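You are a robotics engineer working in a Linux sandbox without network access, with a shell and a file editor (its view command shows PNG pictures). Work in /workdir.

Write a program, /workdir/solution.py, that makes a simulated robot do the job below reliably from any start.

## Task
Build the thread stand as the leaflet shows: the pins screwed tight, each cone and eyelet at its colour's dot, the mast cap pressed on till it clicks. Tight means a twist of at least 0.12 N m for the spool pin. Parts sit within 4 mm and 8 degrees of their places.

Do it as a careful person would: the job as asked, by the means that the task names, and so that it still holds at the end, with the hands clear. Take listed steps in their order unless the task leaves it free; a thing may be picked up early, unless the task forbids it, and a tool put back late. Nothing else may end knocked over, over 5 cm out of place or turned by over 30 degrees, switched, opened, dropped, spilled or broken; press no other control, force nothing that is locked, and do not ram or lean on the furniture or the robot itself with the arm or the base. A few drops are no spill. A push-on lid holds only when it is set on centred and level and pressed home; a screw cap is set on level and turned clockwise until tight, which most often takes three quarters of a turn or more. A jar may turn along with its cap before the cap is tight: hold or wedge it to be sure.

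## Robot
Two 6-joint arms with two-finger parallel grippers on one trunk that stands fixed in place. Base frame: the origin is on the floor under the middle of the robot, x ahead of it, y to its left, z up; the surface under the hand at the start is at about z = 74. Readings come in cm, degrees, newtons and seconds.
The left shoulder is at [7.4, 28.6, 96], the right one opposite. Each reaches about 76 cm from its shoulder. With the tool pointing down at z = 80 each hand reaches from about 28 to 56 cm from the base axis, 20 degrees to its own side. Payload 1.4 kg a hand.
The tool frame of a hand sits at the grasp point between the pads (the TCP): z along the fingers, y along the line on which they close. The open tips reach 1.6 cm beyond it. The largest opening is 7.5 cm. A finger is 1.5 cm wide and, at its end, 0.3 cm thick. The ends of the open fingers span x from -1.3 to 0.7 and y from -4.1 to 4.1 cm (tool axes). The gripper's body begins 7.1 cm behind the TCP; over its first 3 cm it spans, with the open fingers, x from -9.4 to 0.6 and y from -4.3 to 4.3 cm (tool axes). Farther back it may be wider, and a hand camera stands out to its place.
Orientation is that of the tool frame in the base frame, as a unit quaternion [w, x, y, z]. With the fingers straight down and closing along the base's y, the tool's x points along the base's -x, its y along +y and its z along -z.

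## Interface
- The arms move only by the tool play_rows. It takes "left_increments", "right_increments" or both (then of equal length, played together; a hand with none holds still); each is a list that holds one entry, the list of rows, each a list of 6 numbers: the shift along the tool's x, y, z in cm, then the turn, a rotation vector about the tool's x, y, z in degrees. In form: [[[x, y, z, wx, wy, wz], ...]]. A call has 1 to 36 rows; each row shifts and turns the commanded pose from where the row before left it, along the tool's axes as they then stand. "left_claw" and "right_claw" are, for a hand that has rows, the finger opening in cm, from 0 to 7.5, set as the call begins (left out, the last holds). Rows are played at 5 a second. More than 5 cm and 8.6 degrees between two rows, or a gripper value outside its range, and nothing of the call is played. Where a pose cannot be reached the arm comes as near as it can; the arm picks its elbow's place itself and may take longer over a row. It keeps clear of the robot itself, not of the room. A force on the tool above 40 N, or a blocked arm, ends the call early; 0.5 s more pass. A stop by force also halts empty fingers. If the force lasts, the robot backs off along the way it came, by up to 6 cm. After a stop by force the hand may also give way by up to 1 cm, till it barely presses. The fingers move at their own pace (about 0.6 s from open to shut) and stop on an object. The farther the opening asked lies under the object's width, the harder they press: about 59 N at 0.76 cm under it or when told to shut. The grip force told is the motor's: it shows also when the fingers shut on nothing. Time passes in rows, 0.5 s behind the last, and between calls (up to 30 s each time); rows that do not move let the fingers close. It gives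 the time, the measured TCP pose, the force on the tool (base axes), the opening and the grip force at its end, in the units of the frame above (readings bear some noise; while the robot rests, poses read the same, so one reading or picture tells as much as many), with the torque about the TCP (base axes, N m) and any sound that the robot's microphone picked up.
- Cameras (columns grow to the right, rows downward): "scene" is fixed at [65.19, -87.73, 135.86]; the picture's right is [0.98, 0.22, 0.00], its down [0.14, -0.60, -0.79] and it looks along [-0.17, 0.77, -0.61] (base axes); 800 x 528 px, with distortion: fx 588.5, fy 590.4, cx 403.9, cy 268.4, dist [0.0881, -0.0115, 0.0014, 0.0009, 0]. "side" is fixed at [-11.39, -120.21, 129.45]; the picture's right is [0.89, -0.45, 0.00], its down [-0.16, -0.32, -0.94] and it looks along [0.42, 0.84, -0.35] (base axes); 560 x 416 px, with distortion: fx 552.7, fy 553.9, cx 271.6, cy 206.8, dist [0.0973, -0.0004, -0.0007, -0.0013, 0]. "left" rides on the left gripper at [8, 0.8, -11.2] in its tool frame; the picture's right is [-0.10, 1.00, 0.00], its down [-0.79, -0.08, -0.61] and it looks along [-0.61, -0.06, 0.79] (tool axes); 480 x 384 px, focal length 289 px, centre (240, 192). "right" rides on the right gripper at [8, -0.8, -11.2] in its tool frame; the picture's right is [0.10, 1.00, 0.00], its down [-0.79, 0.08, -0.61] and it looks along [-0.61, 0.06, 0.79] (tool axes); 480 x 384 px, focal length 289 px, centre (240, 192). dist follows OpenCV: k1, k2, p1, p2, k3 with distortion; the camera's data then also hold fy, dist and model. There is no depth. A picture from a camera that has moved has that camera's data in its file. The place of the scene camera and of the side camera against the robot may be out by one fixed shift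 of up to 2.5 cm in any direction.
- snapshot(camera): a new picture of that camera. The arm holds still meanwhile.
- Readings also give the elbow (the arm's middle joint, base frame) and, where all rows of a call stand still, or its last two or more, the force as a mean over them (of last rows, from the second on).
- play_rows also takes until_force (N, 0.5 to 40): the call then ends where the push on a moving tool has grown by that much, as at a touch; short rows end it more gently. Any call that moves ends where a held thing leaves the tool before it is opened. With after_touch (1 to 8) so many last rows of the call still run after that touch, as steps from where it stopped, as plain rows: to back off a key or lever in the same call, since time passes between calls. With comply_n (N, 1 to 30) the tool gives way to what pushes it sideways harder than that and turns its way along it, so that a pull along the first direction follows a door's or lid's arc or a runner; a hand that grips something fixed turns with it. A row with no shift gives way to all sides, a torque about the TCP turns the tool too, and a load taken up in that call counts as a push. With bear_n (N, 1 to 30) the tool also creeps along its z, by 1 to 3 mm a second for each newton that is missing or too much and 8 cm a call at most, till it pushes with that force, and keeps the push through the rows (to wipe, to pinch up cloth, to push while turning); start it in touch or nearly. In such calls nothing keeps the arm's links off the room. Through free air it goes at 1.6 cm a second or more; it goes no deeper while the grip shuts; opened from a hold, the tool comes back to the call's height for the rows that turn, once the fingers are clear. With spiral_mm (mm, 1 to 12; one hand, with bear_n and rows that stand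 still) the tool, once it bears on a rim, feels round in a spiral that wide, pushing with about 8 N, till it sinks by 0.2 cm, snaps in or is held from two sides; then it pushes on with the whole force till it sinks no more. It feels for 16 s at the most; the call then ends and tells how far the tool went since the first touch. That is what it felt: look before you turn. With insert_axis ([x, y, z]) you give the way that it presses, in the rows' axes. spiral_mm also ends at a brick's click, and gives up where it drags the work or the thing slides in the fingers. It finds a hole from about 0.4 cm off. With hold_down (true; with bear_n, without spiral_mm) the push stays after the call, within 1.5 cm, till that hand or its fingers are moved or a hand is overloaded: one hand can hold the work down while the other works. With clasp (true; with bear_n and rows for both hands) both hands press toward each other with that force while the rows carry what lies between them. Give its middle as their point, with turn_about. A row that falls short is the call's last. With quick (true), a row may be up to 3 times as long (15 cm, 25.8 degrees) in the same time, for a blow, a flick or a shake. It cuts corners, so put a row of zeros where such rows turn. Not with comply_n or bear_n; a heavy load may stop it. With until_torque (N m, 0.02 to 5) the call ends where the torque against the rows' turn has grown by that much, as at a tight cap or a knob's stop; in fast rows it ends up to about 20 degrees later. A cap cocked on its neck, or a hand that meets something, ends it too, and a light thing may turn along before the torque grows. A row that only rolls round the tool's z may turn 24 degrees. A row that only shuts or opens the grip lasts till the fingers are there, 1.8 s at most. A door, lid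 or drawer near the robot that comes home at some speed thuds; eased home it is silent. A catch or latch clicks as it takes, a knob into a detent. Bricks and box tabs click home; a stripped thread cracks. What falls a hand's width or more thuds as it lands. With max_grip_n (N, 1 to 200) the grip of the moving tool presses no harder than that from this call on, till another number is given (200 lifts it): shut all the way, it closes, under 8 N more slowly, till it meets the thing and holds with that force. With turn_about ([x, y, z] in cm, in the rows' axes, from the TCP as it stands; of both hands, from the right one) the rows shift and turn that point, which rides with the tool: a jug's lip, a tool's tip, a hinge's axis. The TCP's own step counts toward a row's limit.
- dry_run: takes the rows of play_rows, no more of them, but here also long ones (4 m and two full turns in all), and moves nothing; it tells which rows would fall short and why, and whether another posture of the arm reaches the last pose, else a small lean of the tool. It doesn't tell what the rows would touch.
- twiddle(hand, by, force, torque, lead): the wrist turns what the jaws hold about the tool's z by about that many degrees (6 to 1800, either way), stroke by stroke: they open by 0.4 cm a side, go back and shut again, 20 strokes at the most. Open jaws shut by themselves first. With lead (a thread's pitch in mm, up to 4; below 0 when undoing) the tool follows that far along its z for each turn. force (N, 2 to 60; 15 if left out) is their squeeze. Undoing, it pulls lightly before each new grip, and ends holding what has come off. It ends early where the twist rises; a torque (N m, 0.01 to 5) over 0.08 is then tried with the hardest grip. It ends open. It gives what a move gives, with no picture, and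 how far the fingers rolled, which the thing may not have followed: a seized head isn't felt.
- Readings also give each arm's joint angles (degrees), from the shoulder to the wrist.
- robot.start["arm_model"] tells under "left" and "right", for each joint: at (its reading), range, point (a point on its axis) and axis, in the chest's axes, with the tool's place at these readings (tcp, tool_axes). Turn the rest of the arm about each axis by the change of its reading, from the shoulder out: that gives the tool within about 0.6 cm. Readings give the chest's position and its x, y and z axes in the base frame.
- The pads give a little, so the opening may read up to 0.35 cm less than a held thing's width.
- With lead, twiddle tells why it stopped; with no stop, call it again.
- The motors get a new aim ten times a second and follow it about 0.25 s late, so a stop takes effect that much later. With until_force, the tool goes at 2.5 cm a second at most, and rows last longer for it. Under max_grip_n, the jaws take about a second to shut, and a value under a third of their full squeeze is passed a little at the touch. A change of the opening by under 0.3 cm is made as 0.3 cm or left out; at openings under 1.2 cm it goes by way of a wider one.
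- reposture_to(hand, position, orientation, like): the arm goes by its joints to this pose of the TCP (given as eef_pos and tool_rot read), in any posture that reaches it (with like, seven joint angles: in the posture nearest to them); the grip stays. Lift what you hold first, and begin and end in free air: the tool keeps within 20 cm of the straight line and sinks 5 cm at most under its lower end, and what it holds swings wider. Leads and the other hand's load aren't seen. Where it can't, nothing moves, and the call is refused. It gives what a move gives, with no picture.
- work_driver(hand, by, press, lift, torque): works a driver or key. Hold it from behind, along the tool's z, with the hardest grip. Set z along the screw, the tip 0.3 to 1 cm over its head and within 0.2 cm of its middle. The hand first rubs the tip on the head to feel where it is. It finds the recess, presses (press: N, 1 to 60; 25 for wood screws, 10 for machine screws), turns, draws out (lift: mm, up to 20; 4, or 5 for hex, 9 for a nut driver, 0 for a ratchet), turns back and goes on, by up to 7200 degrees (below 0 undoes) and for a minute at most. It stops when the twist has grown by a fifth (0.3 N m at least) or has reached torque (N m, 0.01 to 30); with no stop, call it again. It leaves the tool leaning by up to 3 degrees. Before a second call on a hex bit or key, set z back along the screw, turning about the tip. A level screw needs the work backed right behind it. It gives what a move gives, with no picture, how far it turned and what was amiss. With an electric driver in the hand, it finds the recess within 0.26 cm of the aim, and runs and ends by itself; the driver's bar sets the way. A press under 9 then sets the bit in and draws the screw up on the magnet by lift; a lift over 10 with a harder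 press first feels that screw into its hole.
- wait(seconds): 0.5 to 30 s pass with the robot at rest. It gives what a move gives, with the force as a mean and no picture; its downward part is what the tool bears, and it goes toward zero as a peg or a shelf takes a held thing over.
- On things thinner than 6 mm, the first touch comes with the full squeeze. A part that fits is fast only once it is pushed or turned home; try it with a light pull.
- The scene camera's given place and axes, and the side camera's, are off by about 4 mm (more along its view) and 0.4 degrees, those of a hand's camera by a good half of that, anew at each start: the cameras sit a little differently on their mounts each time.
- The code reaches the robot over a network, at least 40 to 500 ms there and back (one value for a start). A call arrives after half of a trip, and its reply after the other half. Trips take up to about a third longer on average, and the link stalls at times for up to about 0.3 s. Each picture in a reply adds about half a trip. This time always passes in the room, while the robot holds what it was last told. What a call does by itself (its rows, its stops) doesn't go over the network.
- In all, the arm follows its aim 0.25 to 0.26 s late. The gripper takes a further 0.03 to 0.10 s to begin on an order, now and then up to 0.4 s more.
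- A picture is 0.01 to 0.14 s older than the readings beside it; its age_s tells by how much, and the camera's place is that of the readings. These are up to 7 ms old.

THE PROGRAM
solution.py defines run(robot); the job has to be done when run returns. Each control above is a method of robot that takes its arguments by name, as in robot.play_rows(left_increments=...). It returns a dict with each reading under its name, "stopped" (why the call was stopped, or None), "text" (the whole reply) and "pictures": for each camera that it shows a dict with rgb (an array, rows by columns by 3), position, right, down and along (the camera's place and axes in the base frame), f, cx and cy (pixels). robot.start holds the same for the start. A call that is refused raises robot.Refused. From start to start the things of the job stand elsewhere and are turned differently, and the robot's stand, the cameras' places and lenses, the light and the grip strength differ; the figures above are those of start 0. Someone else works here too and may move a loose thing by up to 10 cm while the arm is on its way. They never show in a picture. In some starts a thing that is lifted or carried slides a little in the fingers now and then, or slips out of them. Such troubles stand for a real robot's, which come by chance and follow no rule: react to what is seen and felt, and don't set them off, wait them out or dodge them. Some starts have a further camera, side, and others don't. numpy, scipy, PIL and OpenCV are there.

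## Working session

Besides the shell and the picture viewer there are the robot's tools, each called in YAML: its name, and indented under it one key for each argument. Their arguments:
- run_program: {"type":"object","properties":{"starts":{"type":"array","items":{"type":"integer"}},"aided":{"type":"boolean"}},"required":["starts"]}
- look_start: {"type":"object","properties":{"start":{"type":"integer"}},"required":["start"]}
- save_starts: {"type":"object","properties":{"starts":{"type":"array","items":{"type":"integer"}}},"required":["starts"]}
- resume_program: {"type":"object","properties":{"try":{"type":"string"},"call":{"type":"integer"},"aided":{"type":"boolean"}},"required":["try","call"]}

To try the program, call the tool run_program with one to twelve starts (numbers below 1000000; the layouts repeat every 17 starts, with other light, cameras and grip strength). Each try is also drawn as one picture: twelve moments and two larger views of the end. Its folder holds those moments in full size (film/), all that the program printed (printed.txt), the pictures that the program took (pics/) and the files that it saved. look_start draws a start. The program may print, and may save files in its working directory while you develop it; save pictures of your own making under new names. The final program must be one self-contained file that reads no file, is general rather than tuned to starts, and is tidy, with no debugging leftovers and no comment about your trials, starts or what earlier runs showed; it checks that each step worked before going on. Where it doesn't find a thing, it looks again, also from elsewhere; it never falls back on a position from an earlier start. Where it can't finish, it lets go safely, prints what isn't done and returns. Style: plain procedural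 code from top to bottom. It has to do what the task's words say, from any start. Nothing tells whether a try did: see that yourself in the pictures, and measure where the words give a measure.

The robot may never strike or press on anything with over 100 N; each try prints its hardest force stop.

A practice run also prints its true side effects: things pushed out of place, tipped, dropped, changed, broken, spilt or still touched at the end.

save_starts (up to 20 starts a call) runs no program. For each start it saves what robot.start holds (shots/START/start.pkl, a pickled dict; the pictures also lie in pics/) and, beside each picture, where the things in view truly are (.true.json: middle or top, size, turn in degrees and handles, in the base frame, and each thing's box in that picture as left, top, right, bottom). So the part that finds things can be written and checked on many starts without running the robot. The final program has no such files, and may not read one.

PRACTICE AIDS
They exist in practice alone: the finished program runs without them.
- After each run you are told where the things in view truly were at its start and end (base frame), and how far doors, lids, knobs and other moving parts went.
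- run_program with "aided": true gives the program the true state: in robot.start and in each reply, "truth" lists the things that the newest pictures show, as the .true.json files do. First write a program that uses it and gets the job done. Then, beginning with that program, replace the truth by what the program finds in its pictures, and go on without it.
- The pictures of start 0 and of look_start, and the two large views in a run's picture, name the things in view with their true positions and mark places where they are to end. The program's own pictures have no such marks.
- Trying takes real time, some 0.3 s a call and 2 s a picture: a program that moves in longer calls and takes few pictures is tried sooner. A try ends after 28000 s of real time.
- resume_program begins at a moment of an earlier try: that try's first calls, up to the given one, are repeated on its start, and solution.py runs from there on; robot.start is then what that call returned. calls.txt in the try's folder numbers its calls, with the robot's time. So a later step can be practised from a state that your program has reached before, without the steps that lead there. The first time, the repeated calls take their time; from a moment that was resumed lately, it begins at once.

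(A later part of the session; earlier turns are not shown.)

```bash
cd /workdir; sed -n 1,330p src/h_do.py
```

```text
# ---------------------------------------------------------------- looking for a part again

def survey(hand, shift=(0, 0, 0)):
    """Pictures of the hand's half of the table."""
    return [watch(hand, np.array([x, y * SIDE[hand], TABLE]) + shift, distance, tilt)
            for x, y, tilt, distance in ((32, 45, -3, 36), (44, 38, 8, 38), (58, 54, 24, 42), (66, 33, 26, 42),
                                         (64, 8, 26, 42), (46, 6, 10, 38), (31, -4, -6, 36), (32, 22, -6, 36))]


def watch(hand, target, distance, tilt, aside=0):
    """A picture of a place, taken as nearly as wished as the arm and the room allow."""
    options = [(aim(hand, target, distance + d, .6 * bearing(hand, target) + aside + a, tilt + t),
                abs(d) / 2 + abs(a) / 10 + abs(t) / 3)
               for d in (-6, 0, 6, 12) for a in (-30, 0, 30) for t in range(-12, 49, 6)]
    poses = np.array([T for T, _ in options])
    costs = np.array([cost for _, cost in options]) + .3 * awkwardness(hand, poses)
    body, points = hand_body(0), obstacles()
    for i in np.argsort(costs)[:np.isfinite(costs).sum()]:
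        if over_table(poses[i], body) > 15 and gaps(hand, joints_for(hand, poses[i]), body, points).min() > 2.5:
            travel(hand, poses[i], claw=0)
            break
    return look(hand)


def look_down_on(hand, p, distance, aside=0):
    return watch(hand, p, distance, np.clip(norm(p[:2] - shoulder(hand)[:2]) - 32, -5, 40), aside)


def views_around(p):
    hands = [hand for hand in SIDE if p[1] * SIDE[hand] > -8]
    return [look_down_on(hand, p, 34, aside)
            for hand in hands for aside in ((0,), (-30, 30))[len(hands) == 1]]


def without(view, parts):
    """A view in which the edges of the base and of the given parts are wiped out."""
    known = np.zeros(view['mask'].shape, np.uint8)
    for u, v in marks(view, BASE, inv(view['eye']) @ state['base']['pose'])[1].astype(int):
        cv2.circle(known, (u, v), 4, 1, -1)
    for p in parts:
        known |= silhouette(view, SHAPES[p['kind']], inv(view['eye']) @ p['pose'], 3)
    steel = (known == 0) & ~silhouette(view, BASE, inv(view['eye']) @ state['base']['pose'], 4)
    return dict(view, directions=edge_directions(view) * (known == 0)[..., None], grey=greyness(view) * steel)


def off_plate(points):
    """How far points lie, in plan, outside the base's plate."""
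    return norm(np.maximum(abs(apply(inv(state['base']['pose']), points)[..., :2]) - [14.4, 4.13], 0)) - 2


def supported(part):
    """How well a part rests on the base's plate, or on its edge, without floating or sinking in: from 0 to 1."""
    points = points_of([part])[:-1]
    over = points[off_plate(points) < 0, 2] - TABLE - 1.6
    return np.clip(1.6 - 2 * abs(over.min(initial=9)), 0, 1)


def spot(part, views, allowed, least):
    """Finds a part on the allowed cells of the table or on the base's plate. Tells whether it is seen well enough."""
    kind, others = part['kind'], [p for p in state['parts'] if p is not part and p is not state['base']]
    bare, wiped = bare_table(views, state['bare']), [without(view, others) for view in views]
    to_plate = off_plate(GRID)
    on_plate = to_plate < .3
    top = (state['table'] | state['bare']) & WITHIN_REACH
    free = allowed & top & (distance_map(points_of(others)) > .5)
    if kind == 'guide':
        found = find_guide(wiped, top & ~on_plate & (distance_map(points_of(others)) > .5))
    else:
        taken = cv2.dilate((~bare).astype(np.uint8), np.ones((3, 3))) > 0
        found = candidates(wiped, kind, rests_of(kind, 3), free & taken & ~on_plate, 14)
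        for p in found if kind == 'pin' else []:
            p['score'] *= standing_free(p, others + [state['base']], bare)
        lying = [rest for rest in rests_of(kind, 3) if abs(rest[2, 2]) < .5 and SKINS[kind][:, 2].max() > 7]
        leaning = [pose(R=rot(np.cross(rest[:3, 2], Z), tip)) @ rest for rest in lying for tip in (-11, 11)]
        for rests, level, cells in ((rests_of(kind, 3), 1.6, to_plate < 2.5), (leaning, .85, (to_plate > 0) & (to_plate < 5))):
            found += [dict(p, score=.85 * p['score'] * supported(p)) for p in candidates(wiped, kind, rests, free & cells, 6, level)]
    for p in found:
        if 'colour' in part:
            p['score'] *= min(1, 2 * painted(views, kind, p['pose'], part['colour']))
        p['score'] *= (np.mean(apart(p, others) < .7) < .3) * top[distance_map(points_of([p])) < .6].mean() ** 3
    if kind in IN_RACK:
        for rack in find_rack(views, allowed & top)[:1]:
            P = rack['pose'] @ IN_RACK[kind]
            found.append(dict(kind=kind, pose=P, rack=rack['pose'], score=1.3 * likeness(best_views(views, P[:3, 3], 6), kind, P)))
    for p in found:
        p['score'] *= .6 ** sum(norm(centre(p) - place) < 1 for place in part.get('missed', []))
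        p['score'] *= .75 if part['pose'].any() and norm((centre(p) - centre(part))[:2]) > 16 else 1
    best = max(found, key=lambda p: p['score'], default=dict(score=0))
    note('spot', kind, [(centre(p).round(1).tolist(), round(float(p['pose'][2, 2]), 1), round(float(p['score']), 2)) for p in sorted(found, key=lambda p: -p['score'])[:3]])
    if best['score'] < least:
        return False
    if kind == 'cap':
        seeing, foot = best_views(views, centre(best), 3), centre(best) - .9 * Z
        ways = [locate(seeing, CAP, shifted(rest, foot), [.3, .3, .05, 0, 0, 8 * (abs(rest[2, 2]) < .5)], .5) for rest in rests_of(kind, 3)]
        best['pose'] = max(ways, key=lambda way: way[1] * right_way_round(seeing, way[0]))[0]
        note('cap', sorted([(round(float(m * right_way_round(seeing, P)), 2), round(float(m), 2), round(P[2, 2]), round(heading(P[:3, 2]))) for P, m in ways])[-4:])
    part.update(pose=best['pose'], spotted=True, racked='rack' in best)
    if part['racked'] and not loose('rack'):
        state['parts'].append(dict(kind='rack', racked=True))
    for p in state['parts']:
        if part['racked'] and p.get('racked'):
            p['pose'] = best['rack'] @ IN_RACK.get(p['kind'], np.eye(4))
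    return True


def seek(part):
    """Looks for a part that is not where it was thought to be: near by, and then everywhere."""
    views = views_around(centre(part)) if part['pose'].any() else []
    if views and spot(part, views, norm((GRID - centre(part))[..., :2]) < 14, .28):
        return
    for shift in ((0, 0, 0), (5, -8, 0)):
        views += [view for hand in SIDE for view in survey(hand, shift)]
        if spot(part, views, WITHIN_REACH, .16):
            return
    raise RuntimeError(f"the {part['kind']} can't be found")


def stand(target=None):
    """The shape of what is built, in the base's frame. With a target, all else only hides things."""
    return sum((posed(SHAPES[p['kind']], p['seat'], target is None or p is target)
                for p in state['parts'] if 'seat' in p), [])


def fix(part, seat):
    part.update(seat=seat, pose=state['base']['pose'] @ seat)


def move_stand(B):
    state['base']['pose'] = upright(*B[:2, 3], heading(B[:, 0]))
    for part in [p for p in state['parts'] if 'seat' in p]:
        fix(part, part['seat'])


def see_stand(view, guess, search, in_front=()):
    return locate([view], stand() + list(in_front), guess, np.array([.5, .5, .15, .3, .3, 1.3]) * search, search)


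def find_stand():
    """Measures anew where the base stands."""
    guess = state['base']['pose']
    for attempt in range(3):
        views = views_around(guess[:3, 3]) if attempt < 2 else survey('left') + survey('right')
        guess = (attempt and find_base(views) or [guess])[0]
        seen = [see_stand(view, guess, 2.5) for view in best_views(views, guess[:3, 3], 3)]
        seen = [see_stand(view, B, 1) for view, (B, _) in zip(best_views(views, guess[:3, 3], 3), seen)]
        note('stand', [(untwist(inv(guess) @ B).round(2).tolist(), round(float(m), 2)) for B, m in seen])
        seen = [B for B, match in seen if match > .6]
        if seen:
            return move_stand(np.mean(seen, 0))
    raise RuntimeError("the base can't be found")


# ---------------------------------------------------------------- handling parts

def let_go(part, rise):
    hand = part['hand']
    grip(hand, max(part['grasp']['across'], width(hand)) + 1.4)
    del part['held']
    state['told'][hand] = read_pose(hand)
    lift(hand, rise)


def dropped(part):
    """Tells whether the hand has lost its part; if so, the part is looked for."""
    if holding(part):
        return False
    below = here(part['hand']) @ part['held']
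    note('DROPPED', part['kind'], below[:3, 3], F(part['hand']))
    part['pose'] = shifted(below, (TABLE - below[2, 3]) * Z)
    let_go(part, 7)
    seek(part)
    return True


def reach_down(move):
    """Looks at a part from above and lowers the open hand round it. Tells whether it was where it was thought to be."""
    part, hand, g = move['part'], move['hand'], move['grasp']
    kind, G = part['kind'], move['turn'] @ g['pose']
    above = shifted(part['pose'] @ G, rise_over(kind, part['pose'], part['pose'] @ G) * Z)
    _, down, along = apply(inv(above @ state['mount'][hand]), part['pose'][:3, 3])
    views = [] if down > -.55 * along or kind == 'base' else [look_down_on(hand, centre(part), 26)]
    travel(hand, above, claw=g['opening'])
    views.append(look(hand))
    turn = dict(base=2, guide=6).get(kind, 6 * (part['pose'][2, 2] < .9))
    P, match = locate(views, SHAPES[kind], part['pose'], [.6, .6, .12, 0, 0, turn], 2)
    note('take', kind, hand, len(views), untwist(inv(part['pose']) @ P)[[0, 1, 2, 4, 5]], match, likeness(views, kind, P))
    off = norm((P - part['pose'])[:2, 3])
    least = .2 if part.pop('spotted', False) and off < .6 else .3
    if likeness(views, kind, P) < least or part.get('racked') and off > 1.2:
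        part.setdefault('missed', []).append(centre(part))
        find_stand() if kind == 'base' else seek(part)
        return False
    part['pose'] = shifted(P, (part['pose'] - P)[2, 3] * Z)
    if off > 1.2 or not np.isfinite(awkwardness(hand, P @ G)):
        return False
    T = P @ G
    straight(hand, shifted(T, 1.8 * Z), step=1.5)
    settle(hand, shifted(T, 1.8 * Z), .1)
    straight(hand, shifted(T, -.2 * Z * (g['across'] < 1)), step=.7)
    held = inv(here(hand)) @ P @ move['turn']
    part.update(hand=hand, grasp=g, held=shifted(held, -(held @ g['pose'])[1, 3] * Y), missed=[], racked=False)
    note(' down', (here(hand) - T)[:3, 3], F(hand))
    return True


def take(move):
    """Picks a part up. Tells whether that worked; if not, the part's place has been looked up anew."""
    if not reach_down(move):
        return False
    squeeze(move['hand'], SQUEEZE[move['part']['kind']])
    if holding(move['part']):
        lift(move['hand'], 4.5)
    return not dropped(move['part'])


def look_in_hand(part):
    """Measures how a part lies in the hand, where it may have slid or pivoted. Gives the picture and the match."""
    view, C, kind = look(part['hand']), tool_in_camera(part['hand']), part['kind']
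    shape, T = (HELD_GUIDE if kind == 'guide' else SHAPES[kind]), view['eye'] @ C
    axis = part['held'][:3, 2] * [1, 0, 1] / norm(part['held'][::2, 2])
    A = pose(R=np.c_[np.cross(Y, axis), Y, axis])

    def refine(held):
        x, match, _ = fit([(view, shape, lambda x: C @ A @ twist(x) @ inv(A) @ held)],
                          [.25, .08, .15, 1.5, 3, 1.5], 5)
        return match, A @ twist(x) @ inv(A) @ held

    match, held = refine(part['held'])
    if match < .65:
        slides = np.array([(x, 0, z) for x in np.arange(-1.6, 1.7, .1) for z in np.arange(-1.6, 1.7, .1)])
        pivoted = [twist([0, 0, 0, 0, a, 0]) @ part['held'] for a in range(-40, 41, 4)]
        scores = np.array([rating([on_edges(view, shape, T @ H, slides @ T[:3, :3].T)]) for H in pivoted])
        scores *= 1 - .05 * norm(slides) ** 2
        others = [refine(shifted(pivoted[k], slides[scores[k].argmax()])) for k in np.argsort(-scores.max(1))[:4]]
        other = max(others, key=lambda option: option[0])
        if other[0] > max(match + .15, .6):
            match, held = other
    note(' held', untwist(held @ inv(part['held'])), match)
    if match > .3:
        part['held'] = held
    return view


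def fits_at(part, T):
    """Whether the hand that holds a part can stand at T."""
    hand = part['hand']
    return (np.isfinite(awkwardness(hand, T))
            and gaps(hand, joints_for(hand, T), hand_body(width(hand)), obstacles(part)).min() > -.2)


def set_down(move):
    part, hand, P = move['part'], move['hand'], move['place']
    T = P @ move['grasp']['pose']
    travel(hand, shifted(T, 3.5 * Z), part)
    if not dropped(part):
        look_in_hand(part)
        if fits_at(part, P @ inv(part['held'])):
            T = P @ inv(part['held'])
        T = shifted(T, (points_of([dict(part, pose=P)])[:-1, 2].min()
                        - apply(T @ part['held'], SKINS[part['kind']])[:, 2].min()) * Z)
        straight(hand, shifted(T, 1.5 * Z), step=1)
        straight(hand, shifted(T, -.2 * Z), step=.5)
        note(' set', (here(hand) - T)[:3, 3], F(hand))
        straight(hand, shifted(T, (here(hand) - T)[2, 3] * Z))
        part['pose'] = P
        let_go(part, rise_over(part['kind'], P, T))


def loose(*kinds):
    return [p for p in state['parts'] if p['kind'] in kinds and 'seat' not in p]


def put_aside(parts, keep_off=np.zeros((0, 3)), by=0):
    """Moves the first of the parts that can be moved to a free place, clear by so much of the points keep_off."""
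    for part in parts:
        move = plan_move(part, shunned=distance_map(np.r_[keep_off, [[0, 0, 0]]]) < by)
        if move['cost'] < np.inf:
            note('aside', part['kind'], move['cost'], centre(part), move['place'][:3, 3])
            if 'held' in part or take(move):
                set_down(move)
            return
    raise RuntimeError('there is no room to work')


def make_room(part, seat):
    """Clears away a neighbour of a part that can't be got at, or of its seat."""
    ends = [part, dict(part, pose=seat)]
    near = sorted((p for p in loose(*MOVABLE) if p is not part), key=lambda p: apart(p, ends).min())
    put_aside([p for p in near if apart(p, ends).min() < 12], points_of(ends)[:-1], 12)


def fetch(parts, seat, rise, hold=None):
    """Gets one of the parts into a hand in a way that suits its seat, and tells the move that is left."""
    doubtful = list(parts)
    for _ in range(16):
        move = min((plan_move(part, seat, rise, hold) for part in parts), key=lambda m: m['cost'])
        if move['cost'] == np.inf:
            seek(doubtful.pop()) if doubtful else make_room(parts[0], seat)
            continue
        note('move', move['cost'], move['last'], centre(move['part']).round(), move['place'][:3, 3].round(), round(np.degrees(np.arccos(-move['grasp']['pose'][2, 2]))))
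        if take(move):
            if move['last']:
                return move
            set_down(move)
    raise RuntimeError(f"the {parts[0]['kind']} could not be picked up")


# ---------------------------------------------------------------- drawing the base nearer

def overreach(B):
    """By how much the farthest stud or the socket lies beyond the reach at which they can be worked on."""
    places = apply(B, np.r_[STUDS, [SOCKET]])[:, :2]
    return (np.min([norm(places - shoulder(hand)[:2]) for hand in SIDE], 0) - [61, 61, 61, 61, 58.5]).max()


def best_pull():
    """The best hand, grasp and way in which to draw the base, and the parts that are in that way."""
    base, B, best = state['base'], state['base']['pose'], (np.inf,)
    things = [(p, points_of([p])[:-1]) for p in loose(*SHAPES)] + [(dict(kind=None), state['strange'])]
    costs = hold_costs('base', B, rise=3)[0, :, 0]
    fitted = points_of([p for p in state['parts'] if 'seat' in p and p is not base])
    for k in np.flatnonzero(np.isfinite(costs)):
        hand, g = holds_of('base')[k]
        costs[k] += crowding(hand, B @ g['pose'], 9, g['body'], fitted)
    for k in np.argsort(costs)[:min(14, np.isfinite(costs).sum())]:
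        hand, g = holds_of('base')[k]
        for aside in (-20, 0, 20):
            way = -rot(Z, bearing(hand, apply(B, SOCKET)) + aside)[:, 0] * min(overreach(B) + 2.5, 7)
```

```bash
cd /workdir; sed -n 330,620p src/h_do.py
```

```text
            way = -rot(Z, bearing(hand, apply(B, SOCKET)) + aside)[:, 0] * min(overreach(B) + 2.5, 7)
            stages = [shifted(B, share * way) for share in (0, .5, 1)]
            swept = cKDTree(np.concatenate([apply(P, SKINS['base'])[:, :2] for P in stages]))
            postures = [joints_for(hand, P @ g['pose']) for P in stages]
            in_way = [p for p, points in things if len(points) and (
                swept.query(points[:, :2])[0].min() < 2.2
                or min(gaps(hand, q, g['body'], points)[:-1].min() for q in postures) < 1)]
            cost = (costs[k] + awkwardness(hand, stages[2] @ g['pose']) + abs(aside) / 20 + 1.5 * overreach(stages[2])
                    + sum(2 if p['kind'] in MOVABLE else np.inf for p in in_way))
            if cost < best[0]:
                best = cost, hand, g, way, in_way
    return best


def draw_base(allowance):
    """Draws the base toward an arm, eased off the table by its socket, till all of it is within reach."""
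    base = state['base']
    for _ in range(16):
        cost, *pull = best_pull() if overreach(base['pose']) > allowance else [np.inf]
        if cost == np.inf:
            return
        hand, g, way, in_way = pull
        note('pull', cost, hand, g['across'], way, [p['kind'] for p in in_way], overreach(base['pose']))
        if in_way:
            length = (overreach(base['pose']) + 9) / norm(way)
            put_aside(in_way, np.concatenate([points_of([base]) + share * way for share in np.linspace(0, length, 4)]), 1)
        elif reach_down(dict(part=base, hand=hand, grasp=g, turn=np.eye(4))):
            T = here(hand)
            squeeze(hand, SQUEEZE['base'])
            if holding(base) and straight(hand, shifted(T, 2.4 * Z), step=.6):
                note(' lifted', (here(hand) - T)[:3, 3], F(hand))
                straight(hand, shifted(T, way + 2.4 * Z), step=.5)
            note(' pulled', (here(hand) - T)[:3, 3], F(hand))
            if holding(base):
                straight(hand, shifted(T, (here(hand) - T)[:3, 3] * [1, 1, 0]), step=.5)
                base['pose'] = shifted(base['pose'], (here(hand) - T)[:3, 3] * [1, 1, 0])
            let_go(base, 5)
            find_stand()
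            report(base)


# ---------------------------------------------------------------- screwing

def best_stroke(seat, *but):
    """The worth, the hand, the grasp and the headings, clockwise, with which a nut is best turned at its seat."""
    headings, points, best = np.arange(175, -180, -5), obstacles(*but), (-np.inf,)
    for hand in SIDE:
        for g in NUT_GRASPS:
            poses = pose(seat[:3, 3] + .3 * Z, rot(Z, headings)) @ g['pose']
            cost = np.maximum(awkwardness(hand, poses), awkwardness(hand, shifted(poses, Z)))
            postures = joints_for(hand, poses)
            bent = postures[:, 2] > min(41, postures[cost < 7, 2].max(initial=0) - 12)      # a straight arm is too stiff
            fine = [easy and gaps(hand, q, g['body'], points).min() > .5 for q, easy in zip(postures, bent & (cost < 7))]
            for run in np.split(np.arange(len(headings)), np.flatnonzero(np.diff(fine)) + 1):
                worth = min(5 * (len(run) - 1), 190) - 20 * g['cost'] - 10 * np.mean(cost[run])
                if fine[run[0]] and len(run) > 10 and worth > best[0]:
                    easy = run[(cost + awkwardness(hand, shifted(poses, 3 * Z)))[run[:-min(len(run) - 3, 18)]].argmin()]
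                    best = worth, hand, g, headings[run[0]], headings[easy], headings[run[-1]]
    if len(best) == 1:
        raise RuntimeError('a stud is out of reach')
    return best


def arc(hand, axis, G, start, end, step=7.5):
    """The path of a tool that holds a thing by G and turns it about an upright axis."""
    return list(joints_for(hand, pose(axis, rot(Z, np.linspace(start, end, int(abs(end - start) / step) + 2)[1:])) @ G))


def start_thread(part, T, last):
    """Sets the nut on its stud and turns it. Tells whether a light pull then fails to lift it."""
    hand, P, G = part['hand'], T @ part['held'], inv(part['held'])
    start = heading(P[:, 0])
    end = max(last, start - 110)
    straight(hand, shifted(T, .1 * Z), step=.5)
    note(' on', (here(hand) - T)[:3, 3], F(hand))
    play(hand, arc(hand, P[:3, 3] + .2 * Z, G, start, end))
    low = here(hand)
    note(' turn', (here(hand) @ inv(G) - P)[:3, 3], F(hand))
    straight(hand, shifted(told(hand), 1.7 * Z), step=.4)
    note(' pull', (here(hand) @ inv(G) - P)[:3, 3], F(hand))
    if (here(hand) - low)[2, 3] < .75:
        straight(hand, shifted(told(hand), -1.35 * Z), step=.4)
        return True
    play(hand, arc(hand, P[:3, 3] + 2.2 * Z, G, end, start))
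    return False


def turn_nut(part, seat, first, easy, last):
    """Turns a started nut stroke by stroke, till the twist rises and the fingers slip, or they go astray."""
    hand, g, felt = part['hand'], part['grasp'], part['felt']
    axis, G = seat.copy(), g['pose']
    stops = np.linspace(first, last, int(np.ceil((first - last) / 60)) + 1)
    limit = max(part['turned'] + 500, 2650)

    def at_nut():
        return axis + max(.55 - part['turned'] / 3600, 0) * Z           # the thread's pitch is a millimetre

    def swing_back(to):
        grip(hand, g['opening'])
        state['told'][hand] = read_pose(hand)
        now = first + 20 - (first + 20 - heading((here(hand) @ inv(G))[:, 0])) % 360
        play(hand, arc(hand, at_nut(), G, now, to, 16), quick=True)

    def turn(start, end):
        if not (holding(part) and play(hand, arc(hand, at_nut(), G, start, end)) and holding(part)):
            return False
        part['turned'] += start - end
        felt.append(state['reply'][hand + '_wrist_torque'][2])
        if part['turned'] > 1650:
            rises = np.sort(felt)[::-1] - np.median(felt[:25])
            part['slack'] = not (rises[9] > .095 or rises[3] > .13 or rises[1] > .13 and rises[0] > .2)
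        across = here(hand)[:3, 1] * [1, 1, 0]
        axis[:] += .3 * across * (across @ ((here(hand) @ inv(G))[:3, 3] - axis)) * (start - end > 20)
        return part['slack'] and part['turned'] < limit and norm(axis - seat) < .45

    going = True
    while going:
        swing_back(first)
        settle(hand, pose(at_nut(), rot(Z, first)) @ G, .1)
        squeeze(hand, SQUEEZE['pin'])
        halts = np.sort(np.r_[stops, stops[1:] + 12])[::-1] if part['turned'] + first - last > 1750 else stops
        going = all(turn(start, end) for start, end in zip(halts, halts[1:]))
    note(' felt', part['turned'], axis - seat, (100 * np.array(felt)).round().astype(int).tolist(), F(hand))
    swing_back(easy)


def turn_on(part):
    """Takes a fresh look at a pin that is started but slack, grips it anew and turns it on."""
    find_stand()
    draw_base(1.5)
    _, hand, g, *stroke = best_stroke(part['pose'], part)
    note('stroke again', hand, g['cost'] * 15, *stroke)
    seat = part['pose'][:3, 3]
    T = pose(seat, rot(Z, stroke[1])) @ g['pose']
    travel(hand, shifted(T, rise_over('pin', part['pose'], T) * Z), claw=g['opening'])
    straight(hand, shifted(T, 3 * Z), step=1.5)
    shift = seen_shift(look(hand), state['base'], seat)
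    straight(hand, shifted(T, shift + 2.6 * Z), step=.7)
    straight(hand, shifted(T, shift + .6 * Z), step=.7)
    part.update(hand=hand, grasp=g, held=inv(g['pose']))
    turn_nut(part, seat + shift, *stroke)
    let_go(part, rise_over('pin', part['pose'], T))


# ---------------------------------------------------------------- fitting parts

# For each kind: the height over its seat at which it meets its partner, from which it is lined up,
# and at which to feel whether it goes on.
ENTRIES = dict(pin=(.9, 3, ()), holder=(6.6, 7.8, (5.6, 4.5, 3.4, 2.3, 1.1, -.2)),
               cone=(6.3, 7.5, (5.2, 3.1, 1.5, -.2)), tube=(2.8, 4, (1.9, -.2)),
               extension=(2.4, 3.6, (1.5, -.3)), guide=(2.2, 3.3, (1.4, .6, -.3)), cap=(.8, 2, (-.1,)))
SLIDES_FROM = dict(holder=4.5, cone=3.1)        # from here on these find their seats by their own weight
# Aims round the place that the picture shows: along the camera's view, in which it tells least, across, and turned.
TRIES = ((0, 0, 0), (0, 0, 0), (-.16, 0, 0), (.16, 0, 0), (-.32, 0, 0), (.32, 0, 0), (0, .14, 0), (0, -.14, 0),
         (.08, 0, 8), (.08, 0, -8), (-.08, 0, 8), (-.08, 0, -8), (-.16, .15, 0), (.16, -.15, 0), (-.16, -.15, 0),
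         (.16, .15, 0), (-.48, 0, 0), (.48, 0, 0), (0, 0, 15), (0, 0, -15))


def seen_shift(view, target, point, part=None):
    """How far from where it is thought to be a picture shows a point of the target, past the part in the hand."""
    B = state['base']['pose']
    in_front = posed(SHAPES[part['kind']], inv(B) @ true_tool(view['hand'], view['q']) @ part['held'], False) if part else []
    seen, match = see_stand(view, B, 1, in_front)
    seen = seen if match > .35 else B
    closer, fine = locate([view], stand(target) + in_front, seen, [.15, .15, .1, 0, 0, 0], reaches=(5, 4, 2.5, 1.5))
    note(' target', apply(seen @ inv(B), point) - point, match, apply(closer @ inv(B), point) - point, fine)
    return apply((closer if fine > .4 else seen) @ inv(B), point) - point


def line_up(part, target, P):
    """The tool's pose that puts a held part at P, as seen from just above. None if the part has slid too far."""
    hand, (entry, rise, _) = part['hand'], ENTRIES[part['kind']]
    for _ in range(3):
        view = look_in_hand(part)
        T = shifted(P, seen_shift(view, target, P[:3, 3] + entry * Z, part)) @ inv(part['held'])
        if not fits_at(part, T) or part['kind'] == 'cap' and T[2, 2] > -.55:
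            return None
        off = untwist(inv(here(hand)) @ shifted(T, rise * Z))
        if norm(off[:3]) < .7 and norm(off[3:]) < 4:
            break
        straight(hand, shifted(T, rise * Z), step=1)
    return T


def slide_down(hand, T, levels):
    """Lowers the tool level by level over T; tells the last level that it reached before anything held it up."""
    reached = np.inf
    for z in levels:
        straight(hand, shifted(T, z * Z), step=.4)
        if height_over(hand, T) > max(z, 0) + .65:
            note('  BLOCKED', z, (here(hand) - T)[:3, 3], height_over(hand, T), F(hand)[:14])
            break
        reached = z
    return reached


def press_home(hand, T):
    """Pushes straight down at T, harder and harder. Tells whether a click was heard."""
    for _ in range(30):
        lower = joints_for(hand, shifted(T, (height_over(hand, T) - .4) * Z))
        through = play(hand, [inverse(hand, state['told'][hand]) + .8 * (lower - loaded_joints(hand))])
        note('  press', (true_tool(hand, loaded_joints(hand)) - T)[:3, 3], F(hand)[:14])
        if any(sound in str(state['reply'].get('heard')) for sound in ('snap', 'click')):
            return True
        if not through or state['reply'][hand + '_wrist_force'][2] > 34:
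            break
    return False


def engage(part, target, P, stroke):
    """Tries a held part on its target till it goes on. Gives the tool's pose at the seat, or None."""
    hand, kind = part['hand'], part['kind']
    entry, rise, levels = ENTRIES[kind]
    for along, across, turn in TRIES:
        T = line_up(part, target, P @ upright(0, 0, turn, 0)) if holding(part) else None
        if T is None:
            if turn:
                continue
            break
        T = shifted(T, along * np.cross(T[:3, 1], Z) + across * T[:3, 1])
        straight(hand, shifted(T, (entry + .45) * Z), step=.5)
        settle(hand, shifted(T, (entry + .45) * Z), .08)
        if kind == 'pin':
            home = start_thread(part, T, stroke[-1])
        else:
            home = slide_down(hand, T, levels) <= SLIDES_FROM.get(kind, 0) and (kind != 'cap' or press_home(hand, T))
        if home and holding(part):
            return T
        straight(hand, shifted(T, rise * Z), step=.7)


def sits(part):
    """Looks whether a part sits in its place, and whether the base has stayed where it was."""
    p, B = centre(part), state['base']['pose']
    tilt = np.clip(norm(p[:2] - shoulder(part['hand'])[:2]) - 27, 15, 40)
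    for aside in (0, 30, -30):
        view = watch(part['hand'], (p + B[:3, 3]) / 2 if p[2] < 90 else p - 4 * Z, 32, tilt, aside)
        seen, match = see_stand(view, B, 1)
        P, fine = locate([view], stand(part), seen, [.15, .15, .4, 0, 0, 0])
        note(' sits', untwist(inv(B) @ seen)[[0, 1, 2, 5]], match, (P - seen)[:3, 3], fine)
        if match < .45 or norm((seen - B)[:2, 3]) > .6:
            find_stand()
        elif match > .7 and abs(heading((inv(B) @ seen)[:, 0])) > .6:
            move_stand(seen)
        B = state['base']['pose']
        if fine > .35:
            return True
    return False


def put_on(parts, target, place):
    """Fits one of the parts on the target, at a place on the base, and checks that it is there."""
    kind = parts[0]['kind']
    for _ in range(8):
        if target is state['base']:
            draw_base(1.5)
        seat, rise, hold, stroke = state['base']['pose'] @ pose(place), ENTRIES[kind][1], None, None
        if kind == 'pin':
            found = best_stroke(seat)
            hold, stroke = found[1:3], found[3:]
            note('stroke', hold[0], hold[1]['cost'] * 15, *stroke)
        move = fetch(parts, seat, rise, hold)
        part, hand = move['part'], move['hand']
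        P = pose(seat[:3, 3], rot(Z, stroke[1])) if stroke else move['place']
        travel(hand, shifted(P, rise * Z) @ inv(part['held']), part)
        T = engage(part, target, P, stroke)
        if T is None and (holding(part) or kind not in SLIDES_FROM or norm((here(hand) @ part['held'] - P)[:2, 3]) > 1):
            if not dropped(part):
                put_aside([part])
            find_stand()
            continue
        if stroke:
            part.update(slack=True, turned=0, felt=[])
            turn_nut(part, (T @ part['held'])[:3, 3], *stroke)
        elif T is not None:
            straight(hand, shifted(T, max(height_over(hand, T) - .1, 0) * Z), step=.7)
        let_go(part, rise_over(kind, P, P @ inv(part['held'])))
        fix(part, pose(place))
        for rounds_left in range(8, -1, -1):
            if not sits(part):
                break
            if not (part.get('slack') and rounds_left):
                report(part)
                return
            turn_on(part)
        del part['seat']
        seek(part)
    raise RuntimeError(f'the {kind} would not go on')
```

```bash
cd /workdir; cat src/i_job.py src/x_dev.py src/t22.py src/e_parts.py
```

```text
# ---------------------------------------------------------------- the job

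def map_table(views):
    """Notes where the parts and the free table are, and what else stands in the way."""
    parts = find_parts(views, state['base'])
    for rack in [p for p in parts if p['kind'] == 'full_rack']:
        rack.update(kind='rack', racked=True)
        parts += [dict(kind=kind, pose=rack['pose'] @ T, racked=True) for kind, T in IN_RACK.items()]
    cones = [p for p in parts if p['kind'] == 'cone']
    shares = [[painted(best_views(views, centre(p), 4), 'cone', p['pose'], c) for c in COLOURS] for p in cones]
    for i, j in zip(*linear_sum_assignment(np.reshape(shares, (-1, 4)), maximize=True)):
        cones[i]['colour'] = COLOURS[j]
    state['parts'] = parts
    state['table'] = state['bare'] | (distance_map(points_of(parts)) < 3) & spanned(state['bare'])
    state['table'] &= GRID[..., 0] > min(centre(p)[0] for p in parts) - 2.5
    known = state['table'] | (distance_map(points_of(parts)) < 4.5)
    inside = cv2.distanceTransform((~known).astype(np.uint8), cv2.DIST_L2, 5) * CELL
    odd = (inside > 1) & (GRID[..., 0] > 55)
    state['strange'] = (GRID + np.minimum(1.6 * inside, 30)[..., None] * Z)[::2, ::2][odd[::2, ::2]]


def get_bearings():
    """Calibrates the arms on the base and maps the table."""
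    fingers, views = {}, []
    for hand in SIDE:
        travel(hand, parking(hand))
        fingers[hand] = max((measure_fingers(hand) for _ in range(2)), key=lambda m: m[1])
    for shift in ((0, 0, 0), (5, -8, 0), (5, 8, 0)):
        views += [view for hand in SIDE for view in survey(hand, shift)]
        found = find_base(views)
        if found:
            break
    else:
        raise RuntimeError("the base can't be found")
    base, sightings = found[0], [found[1]]
    base = calibrate(fingers, sightings, bundle(fingers, sightings, base))
    views += [view for view, _ in sightings[1:]]
    for view in views:
        view['eye'] = true_camera(view['hand'], view['q'])
    sightings = [(view, measure_base(view, base, 1)) for view in views
                 if in_sight(view, [apply(base, SKINS['base'])]).mean() > .7]
    state['base'] = dict(kind='base', pose=bundle(fingers, sightings, base), seat=np.eye(4))
    note('fingers', [round(m[1], 2) for m in fingers.values()], 'sightings', np.array([m[1] for _, m in sightings]))
    for hand in SIDE:
        note(hand, state['arm'][hand]['error'][:11], np.std([untwist(inv(pose(base[:3, 3])) @ true_camera(hand, v['q']) @ m[0] @ inv(state['base']['pose']) @ pose(base[:3, 3])) for v, m in sightings if v['hand'] == hand and m[1] > .7], 0))
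    for view in views:
        view['eye'] = true_camera(view['hand'], view['q'])
    map_table(views)
    if len(state['parts']) < 18:
        map_table([view for hand in SIDE for view in survey(hand, (5, -8, 0))] + [view for view, _ in sightings])
    for kind, places in SEATS.items():
        for colour in COLOURS[:len(places)]:
            if sum(p.get('colour', colour) == colour for p in loose(kind)) < (1 if kind == 'cone' else len(places)):
                part = dict(kind=kind, pose=np.zeros((4, 4)), **dict(colour=colour) if kind == 'cone' else {})
                seek(part)
                state['parts'].append(part)


def built(kind, place):
    """The part of a kind that sits at a place on the base, if any."""
    return next((p for p in state['parts'] if p['kind'] == kind and 'seat' in p
                 and norm((p['seat'][:3, 3] - place)[:2]) < 1), None)


def build():
    """Fits the parts in the leaflet's order: the hardest stud first, else the handiest part."""
    for kind, under in dict(pin=None, holder='pin', cone='pin', tube=None, extension='tube', guide='extension',
                            cap='extension').items():
        while True:
            jobs = [([p for p in loose(kind) if p.get('colour', colour) == colour], built(under, place) or state['base'], place)
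                    for colour, place in zip(COLOURS, SEATS[kind]) if not built(kind, place)]
            if not jobs:
                break
            if kind == 'pin':
                jobs.sort(key=lambda job: best_stroke(state['base']['pose'] @ pose(job[2]))[0])
            if kind == 'cone':
                jobs.sort(key=lambda job: plan_move(job[0][0], state['base']['pose'] @ pose(job[2]), 7.5)['cost'])
            put_on(*jobs[0])


def clear_hands():
    """Lays down or lets go of what a hand still holds, and takes both hands away from the work."""
    for part in [p for p in state['parts'] if 'held' in p]:
        try:
            put_aside([part])
        except (RuntimeError, state['robot'].Refused):
            if 'held' in part:
                let_go(part, 8)
    if state['busy']:
        travel(state['busy'], parking(state['busy']))


def run(robot):
    begin(robot)
    try:
        get_bearings()
        draw_base(0)
        build()
    except (RuntimeError, robot.Refused) as trouble:
        print('Stopped:', trouble)
    clear_hands()
    left = [f'{count} x {kind}' for kind, places in SEATS.items()
            if (count := sum(not built(kind, place) for place in places))]
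    left += ['a pin is not felt to be tight'] * any(p.get('slack') for p in state['parts'])
    print('Not done: ' + ', '.join(left) if left else 'The thread stand is built.')
import pickle, time, os, glob
np.set_printoptions(precision=2,suppress=True,linewidth=200)
TAG=['']; T0=time.time(); NOTES=open('notes.txt','a',buffering=1)
def fmt(a): return f'{a:.2f}' if isinstance(a,(float,np.floating)) else str(a)
def note(*a): print(*map(fmt,a),file=NOTES)
_command=command
def command(name,**kw):
    r=_command(name,**kw)
    if 'truth' in r: state['truth']=r['truth']
    e={k:str(v)[:110] for k,v in r.items() if not k.startswith(('hardest','stops so','left_','right_','chest','text','pictures','truth','time')) and 'joints allow' not in k and v is not None}
    if e: note('  !!',r['time'],e)
    return r
def look(hand,tag=None):
    r=state['robot'].snapshot(camera=hand); p=r['pictures'][hand]
    if 'truth' in r: state['truth']=r['truth']
    import inspect
    e=dict(cam=hand,tag=tag or TAG[0] or inspect.stack()[1].function,pic=p,r={k:v for k,v in state['reply'].items() if k not in('text','pictures','truth')},truth=r.get('truth'),
           error={h:state['arm'][h]['error'].copy() for h in SIDE},mount=state['mount'],parts=[{k:v for k,v in p.items() if k!='grasp'} for p in state['parts']])
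    with open('log.pkl','ab') as f: pickle.dump(e,f)
    state['n']=state.get('n',0)+1
    if e['tag'] not in('survey','calibrate','watch','measure_fingers'): note(f"   [{state['n']-1} {e['tag']} t={state['reply']['time']:.0f}]")
    if hand in SIDE: return make_view(hand,p,width(hand))
def save_state(name): pickle.dump({k:v for k,v in state.items() if k not in('robot','reply','lays','n','resumed')},open(f'{name}.pkl','wb'))
def load_state(robot,path):
    state.update(pickle.load(open(glob.glob(path)[0],'rb'))); state.update(robot=robot,reply=robot.start,lays={})
    state['told']={h:read_pose(h) for h in SIDE}
def start_no(): return int(os.getcwd().split('start')[-1])
def F(hand):
    r=state['reply']; return f"F={np.array(r[hand+'_wrist_force']).round().astype(int)} M={r[hand+'_wrist_torque']} w={width(hand)} g={r[hand+'_grasp_force']:.0f}"
def truth_near(kind,p):
    L=[t for t in state.get('truth') or [] if t['name'].split()[-1]==kind]
    if L:
        t=min(L,key=lambda t:norm(np.array(t['centre'][:2])-p[:2])); return (np.array(t['centre'])-p).round(2),t['yaw'],t['tilt']
def report(part):
    t=state['reply']['time']; note('DONE',part['kind'],f't={t:.1f} real={time.time()-T0:.0f}',truth_near(part['kind'],centre(part))); save_state(f's{t:.1f}')
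def guarded(fn):
    import traceback
    try: fn()
    except Exception: note(traceback.format_exc()); print(traceback.format_exc()[-400:])
def resume(robot):
    t=robot.start['time']; n=start_no()
    c=sorted(glob.glob(f'/workdir/runs/*_start{n}/s{t:.1f}.pkl'))
    mapped=len(c)==0 or len([p for p in pickle.load(open(c[-1],'rb'))['parts'] if 'seat' in p])<2 and n<34 and t<155
    load_state(robot,f'/workdir/v/s{n}.pkl' if mapped else c[-1]); state['base']=state['parts'][0]; return True
_run=run; _begin=begin; _bearings=get_bearings
def begin(robot): state['resumed']=robot.start['time']>0 and resume(robot); state['resumed'] or _begin(robot)
def get_bearings():
    if not state['resumed']: _bearings(); grip('left',0); note('MAPPED',len(state['parts']),state['reply']['time']); save_state(f"s{state['reply']['time']:.1f}")
def run(robot): guarded(lambda:_run(robot))


# ---------------------------------------------------------------- the parts

PIN = [solid(0, 1.4, 1.09), solid(1.4, 7.75, .3, edges='sides'), solid(7.75, 8, .3, .16, edges='top')]
HOLDER = [solid(0, .3, 2.82), solid(.31, .31, 2.82), solid(.3, 3.72, 1.97, 1.74, edges='sides'),
          solid(3.72, 4.38, 1.74, 1.39, edges='sides'), solid(4.39, 4.39, 1.39), solid(4.39, 4.39, .36)]
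CONE = [solid(0, 1.05, 2.25), solid(1.05, 9.8, 2.78, 2.05), solid(9.8, 10.2, 2.05, 1.73),
        solid(10.2, 11, 1.46, 1.42, edges='top'), solid(11.01, 11.01, 1.16)]
TUBE = [solid(0, 12.5, .69, a=.5), solid(12.51, 12.51, .45, a=.5)]
EXTENSION = [solid(0, .3, .26, .41, a=.5, edges='foot'), solid(.3, 2.4, .41, a=.5, edges='sides'),
             solid(2.4, 10.4, .68, a=.49), solid(10.4, 11.8, .38, a=.5, edges='top'),
             solid(11.8, 12.6, .27, edges='top')]
EYELETS = [solid(z0, z1, r, at=(x, -1.04)) for z0, z1, r in ((0, .7, .73), (.71, .71, .27)) for x in STUDS[:, 0]]
GUIDE = ([solid(0, 1.4, .92, a=.48, edges='top'), solid(1.41, 1.41, .42, a=.48)] + EYELETS
         + [prism(rectangle(*x, -.38, .38, .59), rectangle(*x, -.38, .38, .6))
            for x in ((-12.95, -1.4), (1.4, 12.95))])
HELD_GUIDE = ([solid(0, 1.4, .9, a=.48), solid(1.41, 1.41, .42, a=.48), box(-12.95, 12.95, -.38, .38, 0, .6, None)]
              + EYELETS)
CAP = [solid(0, 1.45, .92), solid(1.45, 1.8, .92, .68, edges='top')]


def posed(shape, T, edges=True):
    """A shape at a pose; without edges it only hides things."""
    return [dict(s, lo=apply(T, s['lo']), hi=apply(T, s['hi']), planes=s['planes'] @ inv(T),
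                 edges=s['edges'] if edges else None) for s in shape if edges or not s['flat']]


def skin(shape):
    """Points about a centimetre apart on a shape's sides and tops."""
    points = []
    for s in shape:
        lo, hi = s['lo'], s['hi']
        rings = [hi + (lo - hi) * t for t in np.linspace(0, 1, int(hi[0, 2] - lo[0, 2]) + 2)]
        rings += [hi + (hi.mean(0) - hi) * t for t in np.linspace(0, 1, 8)]
        points += [r + (np.roll(r, -1, 0) - r) * t for r in rings for t in np.linspace(0, 1, 30)]
    points = np.concatenate(points)
    return points[np.unique(np.round(points / .9), axis=0, return_index=True)[1]]


def hand_body(opening, part=None):
    """Faces and corners of boxes round the hand, its camera and the part that it holds."""
    solids = gripper(opening) + [box(-8, -.8, -3.6, 3.6, -19, -10), box(0, 8, -1.5, 1.5, -14, -11.4),
                                 box(7.8, 10.5, -2.1, 2.1, -13.8, -10.9)]
    corners = np.array([np.r_[s['lo'], s['hi']] for s in solids])
    corners[..., 2] = np.minimum(corners[..., 2], .5)          # the very tips may touch the table
    planes = np.array([s['planes'] for s in solids])
    if part:
        s = box(*np.c_[SKINS[part['kind']].min(0), SKINS[part['kind']].max(0)].ravel())
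        planes = np.r_[planes, [s['planes'] @ inv(part['held'])]]
        corners = np.r_[corners, [apply(part['held'], np.r_[s['lo'], s['hi']])]]
    return planes, corners


def grasp(height, toward, tilt, depth, across, cost=0.0, at=(0, 0)):
    """A way to hold a part: at a height on its axis, so deep along the fingers, so wide."""
    G = tool((*at, height), toward, tilt) @ pose((.4 * max(1 - depth, 0), 0, -depth))
    return dict(pose=G, across=across, opening=across + 1.8, body=hand_body(across + 1.8), cost=cost)


RACK = [box(-6.2, 6.2, -2.6, 2.6, 0, .8)] + [solid(.8, 3, 1.25, a=.5, at=(x, 0)) for x in (-3.2, 3.2)]
IN_RACK = dict(tube=pose((-3.2, 0, .78)), extension=pose((3.2, 0, .78)))
FULL_RACK = RACK + posed(TUBE, IN_RACK['tube']) + posed(EXTENSION, IN_RACK['extension'])
SHAPES = dict(base=BASE, pin=PIN, holder=HOLDER, cone=CONE, tube=TUBE, extension=EXTENSION,
              guide=GUIDE, cap=CAP, rack=RACK, full_rack=FULL_RACK)
SKINS = {kind: skin(shape) for kind, shape in SHAPES.items()}
LOOKS = dict(holder=['white'], cone=COLOURS, extension=['dark'], cap=['orange'])
# The tilts at which a part can rest, and the turns about its axis that leave it the same.
TILTS = dict(pin=[0, 97], holder=[0, 107.3, 180], cone=[0, 94.8], cap=[0, 90, 180], tube=[90, 0],
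             extension=[90, 0], guide=[0])
ROUND = range(0, 360, 15)
SPINS = dict(base=[0], pin=ROUND, holder=ROUND, cone=ROUND, tube=[0, 180], extension=[0, 180],
             guide=[0], cap=ROUND)
MOVABLE = ('pin', 'holder', 'cone', 'guide', 'cap')
SQUEEZE = dict(base=200, pin=38, holder=30, cone=20, tube=45, extension=45, guide=45, cap=200)

# The mast's pieces are best held so that the hand's camera sees their foot: not beyond a steepest tilt.
NUT_GRASPS = [grasp(.8 + t / 130, 0, t, 1, 2.15, t / 15) for t in (0, 10, 20, 30, 40)]
GRASPS = dict(
    base=[grasp(3.1 + t / 200, a, t, .7, (2.3, 3.25)[a % 180 > 0], abs(t - 20) / 40, SOCKET[:2])
          for a in range(0, 360, 90) for t in range(0, 61, 5)],
    pin=NUT_GRASPS + [grasp(5.9, 0, 66, 1.1, .6, 2), grasp(4.8, 0, -52, 1.3, .6, 2.5), grasp(4.8, 0, -60, 1.2, .6, 2.5)]
    + [grasp(6, 0, t, .6, .6, 3) for t in (20, 45)]
    + [grasp(h, 0, t + a, .8 + t / 130, w, cost) for a in (97, -97) for h, w, cost, tilts in
       ((3.6, .6, 2, (0, 20, 40)), (2.8, .6, 4, (-25, 30, 47)), (.7, 2.15, 5, (10, 30, 45))) for t in tilts],
    holder=[grasp(2.6, 0, t, .4, 3.5, abs(t - 25) / 40) for t in range(-5, 56, 10)]
    + [grasp(3.5, 0, 60, depth, 3.4, cost) for depth, cost in ((1, 3), (1.7, 12))]
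    + [grasp(2.8, 0, t, .4, 3.5, 2) for t in (75, 107, 135, 165, 180, 195, -107, -75, -60)],
    cone=[grasp(8, 0, t, -.4, 4.4, abs(t - 45) / 40) for t in range(5, 76, 10)]
    + [grasp(6, 0, t, -.4, 4.8, 2) for t in (95, 120, -95, -70, -50)],
    tube=[grasp(h, a, t, .3, w, cost + abs(t - 35) / 40 + 3 * (t > steepest))
          for h, steepest in ((11, 25), (8.5, 35), (6.5, 45))
          for a, w, cost in ((0, 1.4, 0), (90, 2.4, 1)) for t in range(5, 76, 10)]
    + [grasp(9, 90, t, 1.1, 2.4, 3) for t in (60, 90, 120, -90, -60)],
    extension=[grasp(h, a, t, 0, w, cost + abs(t - 45) / 40 + 3 * (t > steepest))
               for h, steepest in ((7.5, 35), (5.7, 55)) for a, w, cost in ((0, 1.4, 0), (90, 2.4, 1)) for t in range(5, 76, 10)]
    + [grasp(7, 90, t, 1.1, 2.4, 3) for t in (60, 90, 120, -90, -60)],
    guide=[grasp(.75 + abs(t) / 150, a, t, 1, 1.84, abs(t - 20) / 40) for a in (0, 180) for t in range(-10, 46, 10)]
    + [grasp(1.12 + t / 160, a, t, 1, 2.8, 1 + abs(t - 35) / 40) for a in (90, 270) for t in (15, 25, 35, 40, 45)],
    cap=[grasp(.8 + t / 150, 0, t, 1, 1.84, abs(t - 20) / 40) for t in range(0, 46, 5)]
    + [grasp(h, 0, t, 1.2, 1.84, 2) for h, t in ((1.1, 50), (1.2, -40), (.7, 140), (.7, -130), (.9, 90), (.9, -90))])

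# Where on the base the parts belong, in the leaflet's order.
SEATS = dict(pin=STUDS, holder=STUDS + 1.4 * Z, cone=STUDS + 1.7 * Z, tube=[(0, 4.4, 1.6)],
             extension=[(0, 4.4, 11.7)], guide=[(0, 4.4, 22.1)], cap=[(0, 4.4, 23.5)])
```

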